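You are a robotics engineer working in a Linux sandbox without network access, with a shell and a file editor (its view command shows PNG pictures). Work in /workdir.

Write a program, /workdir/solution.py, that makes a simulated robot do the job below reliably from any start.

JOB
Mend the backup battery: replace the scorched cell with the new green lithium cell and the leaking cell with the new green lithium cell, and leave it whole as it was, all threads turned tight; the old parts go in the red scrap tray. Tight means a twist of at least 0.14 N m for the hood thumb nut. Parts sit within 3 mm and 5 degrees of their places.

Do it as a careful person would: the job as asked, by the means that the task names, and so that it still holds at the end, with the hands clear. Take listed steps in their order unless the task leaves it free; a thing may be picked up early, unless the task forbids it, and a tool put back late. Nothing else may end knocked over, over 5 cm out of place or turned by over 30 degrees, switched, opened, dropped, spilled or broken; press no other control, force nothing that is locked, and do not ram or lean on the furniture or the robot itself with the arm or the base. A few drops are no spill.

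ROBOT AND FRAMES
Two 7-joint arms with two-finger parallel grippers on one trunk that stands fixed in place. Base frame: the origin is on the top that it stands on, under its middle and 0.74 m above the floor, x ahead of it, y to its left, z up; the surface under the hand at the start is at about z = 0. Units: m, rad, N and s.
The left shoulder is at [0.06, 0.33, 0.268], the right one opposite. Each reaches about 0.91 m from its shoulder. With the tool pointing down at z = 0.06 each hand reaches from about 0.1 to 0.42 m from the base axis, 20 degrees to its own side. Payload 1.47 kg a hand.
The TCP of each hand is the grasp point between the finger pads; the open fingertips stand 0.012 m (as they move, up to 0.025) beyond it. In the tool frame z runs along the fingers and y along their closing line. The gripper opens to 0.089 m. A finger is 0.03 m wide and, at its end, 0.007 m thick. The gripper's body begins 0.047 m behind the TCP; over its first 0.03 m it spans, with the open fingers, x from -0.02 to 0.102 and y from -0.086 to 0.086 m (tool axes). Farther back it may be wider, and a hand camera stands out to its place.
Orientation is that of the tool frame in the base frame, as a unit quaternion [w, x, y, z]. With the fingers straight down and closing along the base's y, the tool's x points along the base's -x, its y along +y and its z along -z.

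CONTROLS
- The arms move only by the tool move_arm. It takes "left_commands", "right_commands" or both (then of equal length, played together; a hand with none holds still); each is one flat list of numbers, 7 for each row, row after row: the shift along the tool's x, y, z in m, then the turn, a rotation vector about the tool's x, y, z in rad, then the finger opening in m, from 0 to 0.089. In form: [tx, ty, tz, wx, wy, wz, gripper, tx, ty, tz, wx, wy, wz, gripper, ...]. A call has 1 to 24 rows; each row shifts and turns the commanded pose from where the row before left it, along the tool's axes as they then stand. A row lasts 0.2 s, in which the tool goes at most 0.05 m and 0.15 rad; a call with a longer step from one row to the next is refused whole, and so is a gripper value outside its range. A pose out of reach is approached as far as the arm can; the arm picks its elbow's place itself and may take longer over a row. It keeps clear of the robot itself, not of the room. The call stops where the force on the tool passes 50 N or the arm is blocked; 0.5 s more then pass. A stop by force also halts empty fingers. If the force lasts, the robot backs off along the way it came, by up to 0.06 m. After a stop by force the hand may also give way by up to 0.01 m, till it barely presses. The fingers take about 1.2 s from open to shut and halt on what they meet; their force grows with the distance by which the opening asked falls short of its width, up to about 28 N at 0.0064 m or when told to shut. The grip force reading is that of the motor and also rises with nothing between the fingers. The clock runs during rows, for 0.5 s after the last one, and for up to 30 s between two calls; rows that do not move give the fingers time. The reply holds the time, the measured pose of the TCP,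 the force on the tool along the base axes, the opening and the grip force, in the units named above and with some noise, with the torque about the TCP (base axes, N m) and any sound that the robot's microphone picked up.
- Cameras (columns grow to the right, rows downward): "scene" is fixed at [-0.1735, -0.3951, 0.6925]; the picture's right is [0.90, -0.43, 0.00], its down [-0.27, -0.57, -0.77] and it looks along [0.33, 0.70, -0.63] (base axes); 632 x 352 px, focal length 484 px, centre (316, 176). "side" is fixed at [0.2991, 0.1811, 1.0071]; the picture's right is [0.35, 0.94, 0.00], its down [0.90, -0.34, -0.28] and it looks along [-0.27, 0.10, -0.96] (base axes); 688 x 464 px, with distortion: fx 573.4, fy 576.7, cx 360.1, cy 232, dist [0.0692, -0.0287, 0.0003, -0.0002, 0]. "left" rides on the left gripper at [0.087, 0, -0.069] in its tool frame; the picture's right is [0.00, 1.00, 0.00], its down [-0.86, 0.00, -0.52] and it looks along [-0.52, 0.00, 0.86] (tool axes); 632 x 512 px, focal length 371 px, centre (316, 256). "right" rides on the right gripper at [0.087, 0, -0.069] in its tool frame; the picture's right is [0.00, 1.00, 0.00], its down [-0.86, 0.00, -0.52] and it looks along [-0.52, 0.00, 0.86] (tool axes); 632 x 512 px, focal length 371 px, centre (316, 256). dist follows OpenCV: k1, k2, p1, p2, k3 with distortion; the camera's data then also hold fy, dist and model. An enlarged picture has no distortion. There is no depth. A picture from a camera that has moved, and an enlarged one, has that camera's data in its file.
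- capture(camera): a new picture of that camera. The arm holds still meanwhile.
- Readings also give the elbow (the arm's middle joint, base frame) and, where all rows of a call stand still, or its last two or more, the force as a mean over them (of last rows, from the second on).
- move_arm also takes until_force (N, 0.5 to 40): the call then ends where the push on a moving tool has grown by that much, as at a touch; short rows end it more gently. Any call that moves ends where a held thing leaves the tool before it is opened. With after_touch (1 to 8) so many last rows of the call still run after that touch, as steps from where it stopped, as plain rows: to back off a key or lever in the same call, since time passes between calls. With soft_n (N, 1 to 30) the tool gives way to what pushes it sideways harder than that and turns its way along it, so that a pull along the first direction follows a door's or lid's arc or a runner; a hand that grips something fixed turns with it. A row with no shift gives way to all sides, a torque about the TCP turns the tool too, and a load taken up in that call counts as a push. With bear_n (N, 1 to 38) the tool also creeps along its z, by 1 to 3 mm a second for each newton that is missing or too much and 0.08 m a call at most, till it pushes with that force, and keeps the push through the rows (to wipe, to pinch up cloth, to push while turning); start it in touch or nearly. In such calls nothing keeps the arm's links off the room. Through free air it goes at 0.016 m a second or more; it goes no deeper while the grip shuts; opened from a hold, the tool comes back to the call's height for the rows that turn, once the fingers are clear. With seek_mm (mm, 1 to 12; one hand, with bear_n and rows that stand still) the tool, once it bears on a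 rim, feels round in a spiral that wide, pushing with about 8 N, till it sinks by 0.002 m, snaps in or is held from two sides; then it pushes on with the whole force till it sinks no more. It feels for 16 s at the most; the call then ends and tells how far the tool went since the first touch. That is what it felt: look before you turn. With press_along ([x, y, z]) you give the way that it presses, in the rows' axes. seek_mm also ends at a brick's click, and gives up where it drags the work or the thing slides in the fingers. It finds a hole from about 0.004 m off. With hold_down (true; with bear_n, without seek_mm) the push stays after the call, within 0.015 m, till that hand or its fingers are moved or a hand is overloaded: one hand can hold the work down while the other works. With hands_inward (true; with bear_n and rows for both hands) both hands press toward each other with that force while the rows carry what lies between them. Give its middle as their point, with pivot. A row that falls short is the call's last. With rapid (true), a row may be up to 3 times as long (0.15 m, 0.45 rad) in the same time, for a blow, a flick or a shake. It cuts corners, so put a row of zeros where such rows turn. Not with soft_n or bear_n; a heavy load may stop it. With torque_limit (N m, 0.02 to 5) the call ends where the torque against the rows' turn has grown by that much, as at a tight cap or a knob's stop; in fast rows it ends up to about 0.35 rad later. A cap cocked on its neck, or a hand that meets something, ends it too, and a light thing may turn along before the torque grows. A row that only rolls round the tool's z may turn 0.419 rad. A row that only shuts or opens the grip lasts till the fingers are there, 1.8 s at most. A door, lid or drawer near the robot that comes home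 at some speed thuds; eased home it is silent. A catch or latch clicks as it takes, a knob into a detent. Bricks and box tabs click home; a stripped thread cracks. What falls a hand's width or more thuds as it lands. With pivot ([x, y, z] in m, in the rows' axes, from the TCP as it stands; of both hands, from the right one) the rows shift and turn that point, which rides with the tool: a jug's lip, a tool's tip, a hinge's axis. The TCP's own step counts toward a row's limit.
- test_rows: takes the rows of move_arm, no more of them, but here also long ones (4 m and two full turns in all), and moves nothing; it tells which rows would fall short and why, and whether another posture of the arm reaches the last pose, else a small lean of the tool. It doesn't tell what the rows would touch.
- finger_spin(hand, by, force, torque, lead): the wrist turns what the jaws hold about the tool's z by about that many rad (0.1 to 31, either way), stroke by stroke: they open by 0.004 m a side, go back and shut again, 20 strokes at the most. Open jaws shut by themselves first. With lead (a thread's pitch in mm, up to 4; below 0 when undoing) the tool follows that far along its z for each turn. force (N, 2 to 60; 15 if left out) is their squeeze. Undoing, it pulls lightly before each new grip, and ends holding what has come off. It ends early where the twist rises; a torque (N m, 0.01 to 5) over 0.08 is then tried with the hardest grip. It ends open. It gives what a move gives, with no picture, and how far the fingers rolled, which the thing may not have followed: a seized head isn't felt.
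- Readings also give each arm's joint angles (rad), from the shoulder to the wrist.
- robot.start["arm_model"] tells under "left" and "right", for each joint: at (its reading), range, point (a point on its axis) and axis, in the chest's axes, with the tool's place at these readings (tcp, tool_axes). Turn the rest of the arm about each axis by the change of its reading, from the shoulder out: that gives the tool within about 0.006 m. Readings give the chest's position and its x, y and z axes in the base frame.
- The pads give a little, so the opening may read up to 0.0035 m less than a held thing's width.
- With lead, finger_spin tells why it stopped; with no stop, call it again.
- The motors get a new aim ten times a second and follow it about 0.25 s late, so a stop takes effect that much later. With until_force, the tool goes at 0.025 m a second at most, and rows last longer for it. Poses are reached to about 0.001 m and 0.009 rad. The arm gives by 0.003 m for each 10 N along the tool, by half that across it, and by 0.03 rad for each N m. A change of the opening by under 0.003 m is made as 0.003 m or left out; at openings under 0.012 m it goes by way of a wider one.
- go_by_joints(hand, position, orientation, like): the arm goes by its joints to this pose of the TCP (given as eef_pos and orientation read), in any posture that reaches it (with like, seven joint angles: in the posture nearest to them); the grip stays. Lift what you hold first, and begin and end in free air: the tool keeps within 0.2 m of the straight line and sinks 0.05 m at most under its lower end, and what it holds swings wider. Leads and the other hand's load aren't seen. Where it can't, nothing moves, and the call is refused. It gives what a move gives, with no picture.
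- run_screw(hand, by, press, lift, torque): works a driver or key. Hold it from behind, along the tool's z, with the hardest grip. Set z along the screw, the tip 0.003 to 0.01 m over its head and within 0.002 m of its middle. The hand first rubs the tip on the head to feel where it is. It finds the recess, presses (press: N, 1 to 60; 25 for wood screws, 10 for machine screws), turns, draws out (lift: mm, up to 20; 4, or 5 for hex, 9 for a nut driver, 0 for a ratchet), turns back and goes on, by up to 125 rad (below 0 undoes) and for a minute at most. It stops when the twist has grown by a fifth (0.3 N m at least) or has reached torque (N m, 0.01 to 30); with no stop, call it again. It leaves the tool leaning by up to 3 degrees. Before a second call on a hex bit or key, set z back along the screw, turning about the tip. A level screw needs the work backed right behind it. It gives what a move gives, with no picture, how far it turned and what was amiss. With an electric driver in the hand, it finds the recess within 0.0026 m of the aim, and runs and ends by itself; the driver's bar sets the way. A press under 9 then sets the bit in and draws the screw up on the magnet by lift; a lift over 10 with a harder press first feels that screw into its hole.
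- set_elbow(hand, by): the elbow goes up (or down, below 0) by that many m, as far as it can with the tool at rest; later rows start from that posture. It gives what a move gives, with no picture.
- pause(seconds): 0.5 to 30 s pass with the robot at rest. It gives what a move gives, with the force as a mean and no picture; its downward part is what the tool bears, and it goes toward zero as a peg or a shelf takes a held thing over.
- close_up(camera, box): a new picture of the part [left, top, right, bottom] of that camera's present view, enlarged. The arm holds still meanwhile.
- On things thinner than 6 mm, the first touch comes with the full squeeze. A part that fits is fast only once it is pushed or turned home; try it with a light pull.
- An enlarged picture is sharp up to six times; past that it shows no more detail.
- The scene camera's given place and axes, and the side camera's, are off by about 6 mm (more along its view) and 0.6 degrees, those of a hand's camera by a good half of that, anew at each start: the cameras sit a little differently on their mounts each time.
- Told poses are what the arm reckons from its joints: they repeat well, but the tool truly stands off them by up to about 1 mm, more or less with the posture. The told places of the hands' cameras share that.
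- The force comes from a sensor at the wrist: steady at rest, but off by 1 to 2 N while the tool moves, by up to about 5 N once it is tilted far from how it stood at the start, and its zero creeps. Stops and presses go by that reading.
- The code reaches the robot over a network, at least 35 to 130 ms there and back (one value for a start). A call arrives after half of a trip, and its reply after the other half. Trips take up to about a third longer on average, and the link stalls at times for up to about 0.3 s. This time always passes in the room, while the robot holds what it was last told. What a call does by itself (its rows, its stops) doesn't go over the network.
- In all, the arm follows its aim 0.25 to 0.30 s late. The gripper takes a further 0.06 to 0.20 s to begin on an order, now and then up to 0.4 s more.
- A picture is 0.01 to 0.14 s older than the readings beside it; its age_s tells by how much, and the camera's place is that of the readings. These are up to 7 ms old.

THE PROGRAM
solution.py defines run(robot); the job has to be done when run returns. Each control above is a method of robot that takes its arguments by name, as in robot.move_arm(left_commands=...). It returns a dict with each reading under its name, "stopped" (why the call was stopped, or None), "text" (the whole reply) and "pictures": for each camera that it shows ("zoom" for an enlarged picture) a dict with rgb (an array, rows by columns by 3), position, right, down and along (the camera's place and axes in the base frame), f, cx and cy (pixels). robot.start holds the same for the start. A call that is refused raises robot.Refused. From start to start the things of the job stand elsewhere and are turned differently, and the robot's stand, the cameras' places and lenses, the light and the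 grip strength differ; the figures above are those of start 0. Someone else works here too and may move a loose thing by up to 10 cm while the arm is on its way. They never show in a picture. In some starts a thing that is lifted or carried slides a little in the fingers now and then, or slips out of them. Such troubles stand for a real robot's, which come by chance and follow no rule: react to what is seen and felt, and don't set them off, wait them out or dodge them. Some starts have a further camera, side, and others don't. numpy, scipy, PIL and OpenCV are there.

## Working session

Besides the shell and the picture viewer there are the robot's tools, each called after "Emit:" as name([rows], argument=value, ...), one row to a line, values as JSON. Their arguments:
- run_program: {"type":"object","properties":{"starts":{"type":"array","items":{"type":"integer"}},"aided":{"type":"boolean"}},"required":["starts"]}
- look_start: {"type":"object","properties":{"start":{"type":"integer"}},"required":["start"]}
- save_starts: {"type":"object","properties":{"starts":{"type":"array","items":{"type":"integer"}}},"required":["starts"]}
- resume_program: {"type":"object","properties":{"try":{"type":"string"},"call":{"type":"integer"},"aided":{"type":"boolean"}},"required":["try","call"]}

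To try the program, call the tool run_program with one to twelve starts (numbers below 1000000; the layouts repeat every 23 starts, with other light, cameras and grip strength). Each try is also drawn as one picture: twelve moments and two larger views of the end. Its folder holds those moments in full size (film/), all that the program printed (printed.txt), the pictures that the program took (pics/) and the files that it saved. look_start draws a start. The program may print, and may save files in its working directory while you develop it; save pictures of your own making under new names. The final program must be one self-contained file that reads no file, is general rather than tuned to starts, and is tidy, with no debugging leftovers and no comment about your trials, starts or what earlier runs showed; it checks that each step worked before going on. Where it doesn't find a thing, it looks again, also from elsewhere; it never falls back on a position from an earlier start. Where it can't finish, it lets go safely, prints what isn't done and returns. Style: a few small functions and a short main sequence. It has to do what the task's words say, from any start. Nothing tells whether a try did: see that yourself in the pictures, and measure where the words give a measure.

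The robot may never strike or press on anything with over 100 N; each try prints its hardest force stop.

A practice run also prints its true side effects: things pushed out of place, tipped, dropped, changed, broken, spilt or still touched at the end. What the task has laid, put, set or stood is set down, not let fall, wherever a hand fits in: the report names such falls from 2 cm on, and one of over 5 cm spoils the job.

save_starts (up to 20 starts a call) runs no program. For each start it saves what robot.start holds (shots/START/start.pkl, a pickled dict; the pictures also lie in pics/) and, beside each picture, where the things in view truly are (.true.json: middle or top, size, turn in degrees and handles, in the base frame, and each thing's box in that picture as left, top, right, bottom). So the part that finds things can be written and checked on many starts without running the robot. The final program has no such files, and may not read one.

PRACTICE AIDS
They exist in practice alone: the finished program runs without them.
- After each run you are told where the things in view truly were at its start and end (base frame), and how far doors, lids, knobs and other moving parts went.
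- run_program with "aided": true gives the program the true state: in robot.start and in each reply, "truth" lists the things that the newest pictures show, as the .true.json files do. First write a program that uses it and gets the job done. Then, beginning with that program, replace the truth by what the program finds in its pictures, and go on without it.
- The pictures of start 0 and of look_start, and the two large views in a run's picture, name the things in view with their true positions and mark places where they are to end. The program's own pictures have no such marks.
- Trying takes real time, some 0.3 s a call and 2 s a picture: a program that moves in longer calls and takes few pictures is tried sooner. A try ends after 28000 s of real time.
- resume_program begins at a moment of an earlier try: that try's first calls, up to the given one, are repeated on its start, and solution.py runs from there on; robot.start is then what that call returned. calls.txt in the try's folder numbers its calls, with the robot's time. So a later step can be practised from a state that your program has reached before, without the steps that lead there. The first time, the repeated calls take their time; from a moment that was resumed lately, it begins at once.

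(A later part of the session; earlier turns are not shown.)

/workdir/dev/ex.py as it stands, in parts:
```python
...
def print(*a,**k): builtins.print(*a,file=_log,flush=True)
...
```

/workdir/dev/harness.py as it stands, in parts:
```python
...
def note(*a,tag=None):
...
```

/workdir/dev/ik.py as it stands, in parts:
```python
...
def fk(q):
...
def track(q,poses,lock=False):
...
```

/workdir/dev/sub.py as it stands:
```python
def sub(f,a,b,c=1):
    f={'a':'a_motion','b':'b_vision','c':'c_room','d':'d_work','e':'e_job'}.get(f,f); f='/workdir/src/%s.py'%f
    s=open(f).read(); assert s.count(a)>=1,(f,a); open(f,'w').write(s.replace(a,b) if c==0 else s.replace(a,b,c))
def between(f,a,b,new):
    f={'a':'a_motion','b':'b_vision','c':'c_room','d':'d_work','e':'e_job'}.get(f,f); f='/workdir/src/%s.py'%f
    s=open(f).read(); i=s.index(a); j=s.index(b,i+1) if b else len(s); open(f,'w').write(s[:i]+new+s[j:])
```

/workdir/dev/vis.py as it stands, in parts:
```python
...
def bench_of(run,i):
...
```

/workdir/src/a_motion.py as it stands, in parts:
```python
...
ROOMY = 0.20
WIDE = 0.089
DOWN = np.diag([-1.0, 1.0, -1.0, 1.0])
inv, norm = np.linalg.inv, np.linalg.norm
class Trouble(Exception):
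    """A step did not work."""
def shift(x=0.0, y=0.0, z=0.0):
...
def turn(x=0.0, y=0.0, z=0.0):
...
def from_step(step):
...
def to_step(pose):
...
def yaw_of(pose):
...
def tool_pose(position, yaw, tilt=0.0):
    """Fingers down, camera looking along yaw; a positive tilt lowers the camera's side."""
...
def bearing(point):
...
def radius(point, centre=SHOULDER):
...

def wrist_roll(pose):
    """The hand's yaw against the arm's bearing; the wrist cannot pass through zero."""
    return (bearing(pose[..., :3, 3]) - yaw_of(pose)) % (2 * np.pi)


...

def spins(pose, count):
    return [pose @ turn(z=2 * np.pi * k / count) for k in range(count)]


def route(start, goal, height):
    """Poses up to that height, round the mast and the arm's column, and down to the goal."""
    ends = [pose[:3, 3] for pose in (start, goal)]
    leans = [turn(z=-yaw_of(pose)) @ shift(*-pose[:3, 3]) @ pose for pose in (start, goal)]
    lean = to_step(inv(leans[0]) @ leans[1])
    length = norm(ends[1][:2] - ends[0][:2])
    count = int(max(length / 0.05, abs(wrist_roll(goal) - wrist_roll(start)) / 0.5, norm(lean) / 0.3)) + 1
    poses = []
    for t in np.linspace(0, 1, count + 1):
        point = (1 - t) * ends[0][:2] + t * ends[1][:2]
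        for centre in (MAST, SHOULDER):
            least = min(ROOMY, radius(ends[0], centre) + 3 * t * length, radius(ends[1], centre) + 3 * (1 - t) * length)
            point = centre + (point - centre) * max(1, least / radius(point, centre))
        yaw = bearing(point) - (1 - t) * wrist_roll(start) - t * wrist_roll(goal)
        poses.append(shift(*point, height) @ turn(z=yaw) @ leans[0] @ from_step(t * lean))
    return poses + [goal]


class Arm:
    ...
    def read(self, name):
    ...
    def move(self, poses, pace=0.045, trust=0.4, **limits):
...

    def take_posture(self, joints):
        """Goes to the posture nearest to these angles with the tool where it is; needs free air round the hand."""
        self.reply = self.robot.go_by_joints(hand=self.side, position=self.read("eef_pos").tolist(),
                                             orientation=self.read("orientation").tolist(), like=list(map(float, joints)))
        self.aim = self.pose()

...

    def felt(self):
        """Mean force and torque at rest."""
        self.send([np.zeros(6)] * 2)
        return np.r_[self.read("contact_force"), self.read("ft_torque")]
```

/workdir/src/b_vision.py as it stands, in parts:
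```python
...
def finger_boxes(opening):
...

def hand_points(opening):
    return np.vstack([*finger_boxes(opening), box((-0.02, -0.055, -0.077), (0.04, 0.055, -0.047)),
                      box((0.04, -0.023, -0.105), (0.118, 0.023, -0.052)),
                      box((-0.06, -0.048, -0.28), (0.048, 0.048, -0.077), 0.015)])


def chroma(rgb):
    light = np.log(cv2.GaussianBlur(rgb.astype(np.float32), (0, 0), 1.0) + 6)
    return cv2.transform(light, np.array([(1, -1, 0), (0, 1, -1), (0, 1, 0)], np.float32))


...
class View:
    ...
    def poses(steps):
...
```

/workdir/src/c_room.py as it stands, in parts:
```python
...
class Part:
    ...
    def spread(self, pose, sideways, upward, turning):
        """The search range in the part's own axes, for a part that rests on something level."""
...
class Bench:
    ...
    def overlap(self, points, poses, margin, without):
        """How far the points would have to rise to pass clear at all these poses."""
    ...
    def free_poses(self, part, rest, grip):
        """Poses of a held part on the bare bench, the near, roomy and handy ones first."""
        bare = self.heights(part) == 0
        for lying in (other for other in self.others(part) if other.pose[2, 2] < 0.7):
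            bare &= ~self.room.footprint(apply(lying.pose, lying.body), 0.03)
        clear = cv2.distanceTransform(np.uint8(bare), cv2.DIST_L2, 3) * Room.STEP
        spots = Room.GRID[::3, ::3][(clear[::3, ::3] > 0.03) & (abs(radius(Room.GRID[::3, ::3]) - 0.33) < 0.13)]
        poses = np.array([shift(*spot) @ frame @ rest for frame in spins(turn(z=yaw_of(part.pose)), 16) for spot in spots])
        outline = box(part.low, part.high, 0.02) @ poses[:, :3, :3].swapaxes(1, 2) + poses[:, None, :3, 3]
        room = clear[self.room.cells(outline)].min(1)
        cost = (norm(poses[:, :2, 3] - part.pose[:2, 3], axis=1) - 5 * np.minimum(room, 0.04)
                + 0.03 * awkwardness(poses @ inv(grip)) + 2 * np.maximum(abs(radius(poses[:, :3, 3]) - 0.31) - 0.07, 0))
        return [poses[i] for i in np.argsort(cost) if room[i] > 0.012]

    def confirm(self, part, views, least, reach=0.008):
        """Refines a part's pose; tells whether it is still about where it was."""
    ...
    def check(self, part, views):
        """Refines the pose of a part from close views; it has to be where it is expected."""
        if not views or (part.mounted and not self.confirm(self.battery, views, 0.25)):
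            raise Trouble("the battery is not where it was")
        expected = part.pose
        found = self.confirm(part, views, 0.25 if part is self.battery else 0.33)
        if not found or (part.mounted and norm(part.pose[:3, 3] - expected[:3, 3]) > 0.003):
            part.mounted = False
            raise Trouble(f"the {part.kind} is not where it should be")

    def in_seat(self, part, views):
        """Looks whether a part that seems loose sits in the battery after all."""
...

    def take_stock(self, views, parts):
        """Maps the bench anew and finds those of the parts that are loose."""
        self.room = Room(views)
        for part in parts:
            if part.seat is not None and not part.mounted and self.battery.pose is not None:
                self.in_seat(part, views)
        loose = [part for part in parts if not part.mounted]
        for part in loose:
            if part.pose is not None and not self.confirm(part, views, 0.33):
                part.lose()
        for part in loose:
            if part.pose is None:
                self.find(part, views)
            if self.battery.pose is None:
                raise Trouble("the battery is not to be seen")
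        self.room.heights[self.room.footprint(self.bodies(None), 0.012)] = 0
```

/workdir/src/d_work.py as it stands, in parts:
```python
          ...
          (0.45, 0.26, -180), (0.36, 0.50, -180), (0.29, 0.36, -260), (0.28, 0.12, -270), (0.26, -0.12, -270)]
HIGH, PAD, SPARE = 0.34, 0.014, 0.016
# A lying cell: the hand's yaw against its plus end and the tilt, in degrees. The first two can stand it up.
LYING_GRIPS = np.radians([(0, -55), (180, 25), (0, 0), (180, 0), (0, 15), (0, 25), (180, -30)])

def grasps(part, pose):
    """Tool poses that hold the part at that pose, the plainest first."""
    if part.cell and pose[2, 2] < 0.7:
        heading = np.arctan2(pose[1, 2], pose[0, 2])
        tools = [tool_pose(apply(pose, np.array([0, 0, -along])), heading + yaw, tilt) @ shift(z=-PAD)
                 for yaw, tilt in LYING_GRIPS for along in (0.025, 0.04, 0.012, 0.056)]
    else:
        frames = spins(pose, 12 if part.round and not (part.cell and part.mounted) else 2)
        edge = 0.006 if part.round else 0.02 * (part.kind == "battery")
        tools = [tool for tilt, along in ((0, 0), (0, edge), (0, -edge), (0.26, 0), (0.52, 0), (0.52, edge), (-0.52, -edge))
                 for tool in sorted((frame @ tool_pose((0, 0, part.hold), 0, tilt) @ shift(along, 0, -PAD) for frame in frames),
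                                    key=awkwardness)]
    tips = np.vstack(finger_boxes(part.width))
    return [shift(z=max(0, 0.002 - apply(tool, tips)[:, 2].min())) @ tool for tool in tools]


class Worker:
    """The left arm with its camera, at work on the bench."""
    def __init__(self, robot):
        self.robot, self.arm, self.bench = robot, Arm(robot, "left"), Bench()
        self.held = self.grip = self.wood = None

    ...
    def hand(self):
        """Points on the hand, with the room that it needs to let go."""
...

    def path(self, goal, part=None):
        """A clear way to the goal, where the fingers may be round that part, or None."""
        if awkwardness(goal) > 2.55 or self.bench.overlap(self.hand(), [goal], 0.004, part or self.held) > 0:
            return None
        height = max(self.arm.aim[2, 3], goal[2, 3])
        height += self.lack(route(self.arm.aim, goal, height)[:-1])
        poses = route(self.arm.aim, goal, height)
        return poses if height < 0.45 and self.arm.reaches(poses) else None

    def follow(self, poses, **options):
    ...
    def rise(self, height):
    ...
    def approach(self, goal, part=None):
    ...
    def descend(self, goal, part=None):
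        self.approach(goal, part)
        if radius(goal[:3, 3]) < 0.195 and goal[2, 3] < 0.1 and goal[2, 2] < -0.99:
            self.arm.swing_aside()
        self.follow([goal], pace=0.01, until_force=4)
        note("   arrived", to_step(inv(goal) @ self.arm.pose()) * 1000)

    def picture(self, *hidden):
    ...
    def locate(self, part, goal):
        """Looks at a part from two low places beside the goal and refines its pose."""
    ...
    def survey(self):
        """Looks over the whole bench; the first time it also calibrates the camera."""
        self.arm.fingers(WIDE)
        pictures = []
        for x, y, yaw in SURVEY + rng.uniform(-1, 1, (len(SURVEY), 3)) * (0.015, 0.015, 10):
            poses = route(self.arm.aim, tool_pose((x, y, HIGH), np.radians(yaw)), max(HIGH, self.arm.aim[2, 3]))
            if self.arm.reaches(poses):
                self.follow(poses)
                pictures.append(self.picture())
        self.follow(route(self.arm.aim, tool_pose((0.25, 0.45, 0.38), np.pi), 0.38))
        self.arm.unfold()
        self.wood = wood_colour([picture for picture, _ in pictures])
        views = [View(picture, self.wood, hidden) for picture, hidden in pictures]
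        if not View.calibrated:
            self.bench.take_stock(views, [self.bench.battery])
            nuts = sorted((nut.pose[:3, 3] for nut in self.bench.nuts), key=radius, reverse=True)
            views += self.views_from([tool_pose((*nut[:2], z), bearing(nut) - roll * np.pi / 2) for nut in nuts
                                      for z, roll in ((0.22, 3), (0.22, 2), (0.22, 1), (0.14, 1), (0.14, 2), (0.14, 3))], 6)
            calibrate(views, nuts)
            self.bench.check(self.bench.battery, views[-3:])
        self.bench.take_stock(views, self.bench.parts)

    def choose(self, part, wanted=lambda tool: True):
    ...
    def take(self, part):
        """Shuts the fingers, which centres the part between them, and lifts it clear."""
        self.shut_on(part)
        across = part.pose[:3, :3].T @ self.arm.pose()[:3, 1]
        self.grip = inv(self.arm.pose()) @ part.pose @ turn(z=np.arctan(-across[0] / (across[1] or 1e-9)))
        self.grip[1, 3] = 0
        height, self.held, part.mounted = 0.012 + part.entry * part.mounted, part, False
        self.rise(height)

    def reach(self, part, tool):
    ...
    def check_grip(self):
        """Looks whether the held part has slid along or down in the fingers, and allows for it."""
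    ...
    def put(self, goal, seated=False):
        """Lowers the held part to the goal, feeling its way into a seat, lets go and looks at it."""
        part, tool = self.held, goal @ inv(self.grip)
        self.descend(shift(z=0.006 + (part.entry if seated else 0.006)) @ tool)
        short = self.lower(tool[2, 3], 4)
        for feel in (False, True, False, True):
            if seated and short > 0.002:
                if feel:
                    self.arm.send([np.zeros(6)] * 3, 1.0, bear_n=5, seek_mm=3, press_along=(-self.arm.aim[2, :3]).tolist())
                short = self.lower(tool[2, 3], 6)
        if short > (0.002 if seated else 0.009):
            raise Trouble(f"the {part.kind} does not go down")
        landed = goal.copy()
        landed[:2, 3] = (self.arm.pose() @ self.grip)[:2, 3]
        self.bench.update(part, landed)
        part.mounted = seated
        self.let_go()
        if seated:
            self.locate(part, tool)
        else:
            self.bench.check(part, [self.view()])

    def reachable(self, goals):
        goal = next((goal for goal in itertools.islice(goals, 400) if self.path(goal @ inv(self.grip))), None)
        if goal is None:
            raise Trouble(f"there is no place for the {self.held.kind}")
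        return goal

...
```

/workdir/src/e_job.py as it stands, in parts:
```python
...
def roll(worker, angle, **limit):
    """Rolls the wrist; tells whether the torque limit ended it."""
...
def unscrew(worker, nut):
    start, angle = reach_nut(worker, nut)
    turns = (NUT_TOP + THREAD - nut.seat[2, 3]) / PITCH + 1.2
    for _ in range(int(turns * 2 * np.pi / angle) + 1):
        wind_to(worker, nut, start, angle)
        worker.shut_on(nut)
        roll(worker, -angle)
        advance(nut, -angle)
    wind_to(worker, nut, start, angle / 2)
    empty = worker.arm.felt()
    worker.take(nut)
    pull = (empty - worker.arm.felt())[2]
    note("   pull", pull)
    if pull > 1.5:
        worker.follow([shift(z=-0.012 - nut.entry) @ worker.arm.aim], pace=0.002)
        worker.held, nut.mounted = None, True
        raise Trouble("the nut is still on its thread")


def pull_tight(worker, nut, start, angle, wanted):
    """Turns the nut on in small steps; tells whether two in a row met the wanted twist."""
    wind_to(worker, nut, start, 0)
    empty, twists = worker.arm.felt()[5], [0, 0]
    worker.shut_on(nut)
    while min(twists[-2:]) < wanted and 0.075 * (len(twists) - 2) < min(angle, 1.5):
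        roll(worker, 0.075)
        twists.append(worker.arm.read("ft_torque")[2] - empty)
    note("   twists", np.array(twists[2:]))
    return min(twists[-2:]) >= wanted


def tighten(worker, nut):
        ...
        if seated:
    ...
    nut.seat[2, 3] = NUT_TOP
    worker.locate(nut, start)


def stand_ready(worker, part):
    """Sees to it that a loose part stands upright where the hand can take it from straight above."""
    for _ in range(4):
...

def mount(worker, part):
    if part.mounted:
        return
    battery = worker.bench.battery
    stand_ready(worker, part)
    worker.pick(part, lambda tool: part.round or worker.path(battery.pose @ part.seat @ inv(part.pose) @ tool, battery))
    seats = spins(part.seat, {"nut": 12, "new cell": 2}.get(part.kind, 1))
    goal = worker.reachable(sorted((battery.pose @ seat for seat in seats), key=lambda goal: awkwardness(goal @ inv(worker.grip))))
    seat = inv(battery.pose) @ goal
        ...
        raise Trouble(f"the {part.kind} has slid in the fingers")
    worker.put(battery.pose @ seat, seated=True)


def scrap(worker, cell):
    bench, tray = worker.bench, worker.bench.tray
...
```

```bash
cd /workdir && cat > /tmp/p3.py <<'E'
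from sub import *
between('a','def wrist_roll(pose):','def spins(',
'''def wrist(pose):
    return pose[..., :3, 3] - 0.3 * pose[..., :3, 2]


def wrist_roll(pose):
    """The hand's yaw against the arm's bearing; the wrist cannot pass through zero."""
    return (bearing(wrist(pose)) - yaw_of(pose)) % (2 * np.pi)


def awkwardness(pose):
    """How far the wrist is rolled from its middle; far more where it comes too near the arm's column."""
    too_near = radius(wrist(pose)) < 0.12 + 0.18 * norm(pose[..., :2, 2], axis=-1)
    return abs(wrist_roll(pose) - np.pi) + 10 * too_near


''')
sub('a','    ends = [pose[:3, 3] for pose in (start, goal)]','    ends = [wrist(start), wrist(goal)]')
sub('a','''        poses.append(shift(*point, height) @ turn(z=yaw) @ leans[0] @ from_step(t * lean))''',
'''        attitude = turn(z=yaw) @ leans[0] @ from_step(t * lean)
        poses.append(shift(*point - wrist(attitude)[:2], height) @ attitude)''')
sub('a','WIDE = 0.089\n','WIDE, HIGH, MOST_ROLL = 0.089, 0.34, 2.65\n')
sub('d','HIGH, PAD, SPARE = 0.34, 0.014, 0.016','PAD, SPARE = 0.014, 0.016')
between('a','    def take_posture(self','    def felt(self',
'''    def take_posture(self, pose, joints):
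        """Goes to the pose in the posture nearest to these angles; needs free air round the hand."""
        x, y, z, w = Rotation.from_matrix(pose[:3, :3]).as_quat().tolist()
        self.reply = self.robot.go_by_joints(hand=self.side, position=pose[:3, 3].tolist(), orientation=[w, x, y, z],
                                             like=list(map(float, joints)))
        self.aim = self.pose()

    def unfold(self):
        """Goes up, and turns a twisted shoulder or a flipped wrist back."""
        self.move([shift(z=max(0, HIGH - self.aim[2, 3])) @ self.aim])
        joints, rest = self.read("joint angles"), tool_pose((0.25, 0.45, 0.38), np.pi)
        if abs(joints[2]) > 1.2 or abs(joints[4]) > 2 or joints[5] < 0:
            self.move(route(self.aim, rest, 0.38))
            self.take_posture(rest, [-0.56, -0.8, 0, 2.3, 0, 1.6, -0.56])

    def swing_aside(self):
        """Leans the elbow to the side on which the folded arm can pass its own column."""
        joints = self.read("joint angles")
        if joints[2] > -0.1:
            self.take_posture(self.aim, joints + (joints[2] + 0.3) * np.array([0.7, 0, -1, 0, -1, 0, 0.7]))

''')
between('b','def hand_points(opening):','def chroma(',
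'''def hand_points(opening):
    """Points on the fingers, their knuckles, the gripper's body, the camera and the wrist."""
    knuckles = 0.052 + 0.38 * opening
    return np.vstack([*finger_boxes(opening), box((-0.02, -knuckles, -0.077), (0.02, knuckles, -0.04)),
                      box((-0.02, -0.055, -0.077), (0.04, 0.055, -0.047)), box((0.04, -0.023, -0.105), (0.118, 0.023, -0.052)),
                      box((-0.06, -0.048, -0.33), (0.048, 0.048, -0.077), 0.015)])


''')
sub('d','''        self.arm.fingers(WIDE)
        pictures = []''','''        self.arm.fingers(WIDE)
        self.arm.unfold()
        pictures = []''')
sub('d','''        self.follow(route(self.arm.aim, tool_pose((0.25, 0.45, 0.38), np.pi), 0.38))
        self.arm.unfold()
''','')
between('d','# A lying cell:','def grasps(',
'''# Grips of a lying cell: the hand's yaw against its plus end, the tilt and the distance from that end.
RAISING_GRIPS = [(0, -0.96, 0.025), (0, -0.84, 0.015), (np.pi, 0.44, 0.025), (np.pi, 0.44, 0.013)]
CARRYING_GRIPS = [(yaw, tilt, along) for tilt in (0, 0.26, 0.44, -0.5) for along in (0.03, 0.012, 0.053) for yaw in (0, np.pi)]


''')
sub('d','for yaw, tilt in LYING_GRIPS for along in (0.025, 0.04, 0.012, 0.056)]','for yaw, tilt, along in RAISING_GRIPS + CARRYING_GRIPS]')
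sub('d','''    def path(self, goal, part=None):''','''    def path(self, goal, part=None, margin=0.004):''')
sub('d','''if awkwardness(goal) > 2.55 or self.bench.overlap(self.hand(), [goal], 0.004, part or self.held) > 0:''','''if awkwardness(goal) > MOST_ROLL or self.bench.overlap(self.hand(), [goal], margin, part or self.held) > 0:''')
sub('d','''        self.held = self.grip = self.wood = None''','''        self.held = self.grip = self.wood = self.free_force = None''')
sub('d','''        note("   arrived", to_step(inv(goal) @ self.arm.pose()) * 1000)
''','''        self.free_force = self.arm.felt()
        note("   arrived", to_step(inv(goal) @ self.arm.pose()) * 1000)
''')
sub('d','''        height, self.held, part.mounted = 0.012 + part.entry * part.mounted, part, False
        self.rise(height)
''','''        self.held = part
        if part.mounted:
            self.draw_out()
        else:
            self.rise(0.012)

    def draw_out(self):
        """Lifts the held part off the battery, unless it proves to be fast there."""
        part, low = self.held, self.arm.aim
        part.mounted = False
        self.rise(0.012 + part.entry)
        if (self.free_force - self.arm.felt())[2] > 2.5:
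            self.follow([low], pace=0.002)
            self.held, part.mounted = None, True
            raise Trouble(f"the {part.kind} is fast on the battery")
''')
sub('d','''            if seated and short > 0.002:''','''            if seated and short > 0.0045:''')
sub('d','''        if short > (0.002 if seated else 0.009):
            raise''','''        if short > (0.0045 if seated else 0.009):
            if seated:
                self.draw_out()
            raise''')
between('d','    def reachable(self, goals):',None,
'''    def reachable(self, *choices, margin=0.004):
        """The first goal for the held part that the hand can get to; of each choice only so many are tried."""
        for goals in choices:
            for goal in itertools.islice(goals, 300):
                if self.path(goal @ inv(self.grip), margin=margin):
                    return goal
        raise Trouble(f"there is no place for the {self.held.kind}")

    def park(self, wanted=lambda goal: True):
        """Sets the held part down on a free spot: upright, or else a cell so that it can be stood up next."""
        part = self.held
        self.check_grip()
        upright = filter(wanted, self.bench.free_poses(part, part.upright, self.grip))
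        lying = (goal for rest in spins(LYING, 2) * part.cell for goal in self.bench.free_poses(part, rest, self.grip)
                 if self.path(grasps(part, goal)[0], margin=0.012))
        goal = self.reachable(upright, lying, margin=0.012)
        self.approach(goal @ inv(self.grip))
        self.check_grip()
        self.put(goal)
''')
sub('c','''        """Poses of a held part on the bare bench, the near, roomy and handy ones first."""
''','''        """Poses of a held part on the bare bench, the near, roomy and handy ones first."""
        if not -0.35 > (rest @ inv(grip))[2, 2] or abs((rest @ inv(grip))[2, 1]) > 0.1:
            return []
''')
sub('c','''        cost = (norm(poses[:, :2, 3] - part.pose[:2, 3], axis=1) - 5 * np.minimum(room, 0.04)
                + 0.03 * awkwardness(poses @ inv(grip)) + 2 * np.maximum(abs(radius(poses[:, :3, 3]) - 0.31) - 0.07, 0))
        return [poses[i] for i in np.argsort(cost) if room[i] > 0.012]''','''        roll = awkwardness(poses @ inv(grip))
        cost = (norm(poses[:, :2, 3] - part.pose[:2, 3], axis=1) - 5 * np.minimum(room, 0.04) + 0.03 * roll
                + 2 * np.maximum(abs(radius(poses[:, :3, 3]) - 0.31) - 0.07, 0))
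        return [poses[i] for i in np.argsort(cost) if room[i] > 0.012 and roll[i] < MOST_ROLL]''')
between('c','        expected = part.pose\n','    def take_stock(',
'''        if not self.confirm(part, views, 0.25 if part is self.battery else 0.33):
            part.mounted = False
            raise Trouble(f"the {part.kind} is not where it should be")

    def seated(self, part):
        return part.mounted and norm((part.pose - self.battery.pose @ part.seat)[:3, 3]) < 0.003

    def check_seat(self, part, views):
        """Looks whether a part that seems loose sits on the battery after all."""
        seat = self.battery.pose @ part.seat
        pose, quality = fit(part.marks, views, seat, part.spread(seat, 0.006, 0.006, 0.05))
        note("in seat?", part.kind, quality, (pose - seat)[:3, 3] * 1000)
        if quality > 0.4:
            part.pose, part.mounted = pose, True

''')
sub('c','self.in_seat(part, views)','self.check_seat(part, views)')
between('e','    empty = worker.arm.felt()\n    worker.take(nut)','def pull_tight','    worker.take(nut)\n\n\n')
sub('e','''    worker.locate(nut, start)

''','''    worker.locate(nut, start)
    if not worker.bench.seated(nut):
        raise Trouble("the nut is not down")

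''')
sub('e','''def mount(worker, part):
    if part.mounted:
        return
    battery = worker.bench.battery
    stand_ready(worker, part)
''','''def mount(worker, part):
    battery = worker.bench.battery
    if part.mounted:
        worker.locate(part, grasps(part, part.pose)[0])
        if part.kind == "nut" or worker.bench.seated(part):
            return
    stand_ready(worker, part)
''')
sub('e','''    worker.put(battery.pose @ seat, seated=True)
''','''    worker.put(battery.pose @ seat, seated=True)
    if not worker.bench.seated(part):
        raise Trouble(f"the {part.kind} is not in its seat")
''')
E
PYTHONPATH=dev python3 /tmp/p3.py; cd dev; cat > fake.py <<'E'
from ik import *
class FakeArm:
    def __init__(s): s.q=np.array([-0.56,-0.8,0,2.3,0,1.6,-0.56]); s.aim=fk(s.q)[0]; s.opening=0.034; s.tests=0
    def fingers(s,o): s.opening=o
    def reaches(s,poses): s.tests+=1; return track(s.q,poses)[1]
    def go(s,poses): s.q,ok=track(s.q,poses); s.aim=poses[-1]; return ok
def fake(b):
    w=Worker.__new__(Worker); w.arm=FakeArm(); w.bench=b; w.held=w.grip=None; return w
def desc(T): return 'p(%.3f %.3f %.3f) r%.2f tilt %.0f w%.2f'%(*T[:3,3],radius(T[:3,3]),np.degrees(np.arcsin(-T[2,0])),radius(wrist(T)))
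def raise_cell(w,c):
    for k in range(3):
        if c.pose[2,2]>0.9 and w.choose(c,lambda t:t[2,2]<-0.999) is not None: return True
        tool=w.choose(c)
        if tool is None: print('     no grasp'); return False
        w.arm.go(w.path(tool,c)); print('     grasp',desc(tool),w.arm.q.round(1)); w.held=c; w.grip=inv(tool)@c.pose; w.arm.go([shift(z=0.012)@tool])
        w.check_grip=lambda:0; w.approach=lambda g:0
        def put(goal):
            t=goal@inv(w.grip); w.arm.go(w.path(t)); print('     put  ',desc(t),'up' if goal[2,2]>0.9 else 'lying',w.arm.q.round(1)); c.pose=goal; w.held=None; w.arm.go([shift(z=0.04)@t])
        w.put=put; t0=time.process_time()
        try: w.park()
        except Trouble as e: print('    ',e); w.held=None; return False
        finally: print('      %.1fs'%(time.process_time()-t0),w.arm.tests)
import time
E
cat > /tmp/l1.py <<'E'
import sys; sys.path.insert(0,'/workdir/dev')
from fake import *
for run in sys.argv[1:]:
    b,s=bench_of(run,0); w=fake(b)
    for c in b.spares:
        print(run,c.pose[:3,3].round(3),'lying' if c.pose[2,2]<0.5 else 'up'); raise_cell(w,c)
E
python3 /tmp/l1.py 024_start5 026_start6 027_start7 028_start15 028_start16 028_start17 028_start18 024_start22
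```

```text
024_start5 [0.22  0.272 0.065] up
024_start5 [0.302 0.3   0.008] lying
     no grasp
026_start6 [0.227 0.385 0.065] up
026_start6 [0.089 0.526 0.009] lying
     grasp p(0.117 0.515 0.027) r0.19 tilt -0 w0.19 [-0.7 -0.7 -1.   3.1 -1.   0.7 -1.1]
     put   p(0.070 0.579 0.028) r0.25 tilt -0 w0.25 lying [-1.5 -0.3  0.   3.   0.   0.4  1.2]
      0.5s 6
     grasp p(0.085 0.573 0.029) r0.24 tilt -55 w0.29 [-2.5 -0.6  1.9  2.9 -0.5  0.7  2.5]
     put   p(0.124 0.568 0.051) r0.25 tilt 35 w0.33 up [-0.7 -0.1 -0.2  2.8 -0.6  1.  -0.4]
      0.4s 10
027_start7 [0.139 0.492 0.064] up
027_start7 [0.285 0.448 0.008] lying
     no grasp
028_start15 [0.118 0.245 0.008] lying
     grasp p(0.151 0.251 0.030) r0.12 tilt 15 w0.18 [-0.4 -2.   1.6  3.2  1.5  2.3 -0.2]
     there is no place for the new cell
      18.9s 32
028_start15 [0.258 0.423 0.009] lying
     grasp p(0.250 0.394 0.027) r0.20 tilt -0 w0.20 [-1.3 -1.4  1.5  3.1  1.5  1.4 -3. ]
     put   p(0.284 0.446 0.028) r0.25 tilt -0 w0.25 lying [-1.7 -2.   1.6  2.9  1.7  2.   0.3]
      0.5s 40
     grasp p(0.286 0.429 0.029) r0.25 tilt -55 w0.30 [-0.8 -1.9  2.1  2.8  1.3  1.4  1.2]
     put   p(0.294 0.395 0.051) r0.24 tilt 35 w0.33 up [-1.2 -0.4  1.3  2.8 -0.2  0.8 -0.8]
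      0.3s 44
028_start16 [0.17  0.361 0.071] up
     grasp p(0.174 0.362 0.073) r0.12 tilt 15 w0.19 [-0.8 -1.1  0.7  3.2  0.6  1.3 -0.3]
     put   p(0.300 0.352 0.068) r0.24 tilt 15 w0.32 up [-1.  -0.5  1.   2.8  0.5  1.  -0.4]
      0.1s 8
028_start16 [0.271 0.448 0.008] lying
     grasp p(0.244 0.435 0.027) r0.21 tilt -0 w0.21 [-1.  -0.5  0.8  3.1  0.8  0.5 -0.5]
     put   p(0.225 0.530 0.029) r0.26 tilt 0 w0.26 lying [-0.8 -0.2 -0.1  3.  -0.   0.4 -2. ]
      3.5s 14
     grasp p(0.232 0.515 0.029) r0.25 tilt -55 w0.28 [-1.4 -1.4  2.1  2.8  1.   0.9  1.4]
     put   p(0.251 0.495 0.051) r0.25 tilt 35 w0.32 up [-1.2 -0.2  0.9  2.8 -0.5  0.8 -0.6]
      0.3s 18
028_start17 [0.163 0.213 0.009] lying
     no grasp
028_start17 [0.249 0.258 0.009] lying
     no grasp
028_start18 [0.237 0.473 0.066] up
028_start18 [0.08  0.465 0.009] lying
     grasp p(0.117 0.461 0.031) r0.14 tilt -29 w0.23 [-1.5 -0.8  1.3  3.1  0.6  0.9  2. ]
     put   p(0.288 0.580 0.032) r0.34 tilt -29 w0.44 lying [-2.5 -0.7  1.9  2.4  0.5  1.   2. ]
      8.6s 78
     grasp p(0.265 0.582 0.029) r0.32 tilt -55 w0.28 [ 0.2 -0.9 -1.9  2.9  0.5  0.2 -2.2]
     put   p(0.261 0.565 0.051) r0.31 tilt 35 w0.33 up [-0.7 -0.   0.2  2.7 -0.9  0.8 -0.7]
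      0.5s 82
024_start22 [0.293 0.346 0.008] lying
     grasp p(0.274 0.347 0.031) r0.21 tilt 25 w0.34 [-0.6 -0.1  0.5  2.8  0.   0.9 -0.1]
     put   p(0.296 0.399 0.033) r0.25 tilt 25 w0.24 lying [-0.6 -0.3  0.6  3.  -0.7  0.4 -1. ]
      1.5s 5
     grasp p(0.296 0.393 0.029) r0.24 tilt -55 w0.30 [-0.7 -1.8  2.1  2.8  1.2  1.2  1.3]
     put   p(0.296 0.356 0.051) r0.24 tilt 35 w0.28 up [-0.5 -0.3  0.8  3.  -0.5  0.7 -0.8]
      0.3s 9
024_start22 [0.098 0.256 0.008] lying
     grasp p(0.154 0.262 0.030) r0.12 tilt 15 w0.18 [-0.4 -2.   1.6  3.2  1.5  2.2 -0.4]
     there is no place for the new cell
      18.4s 32
```

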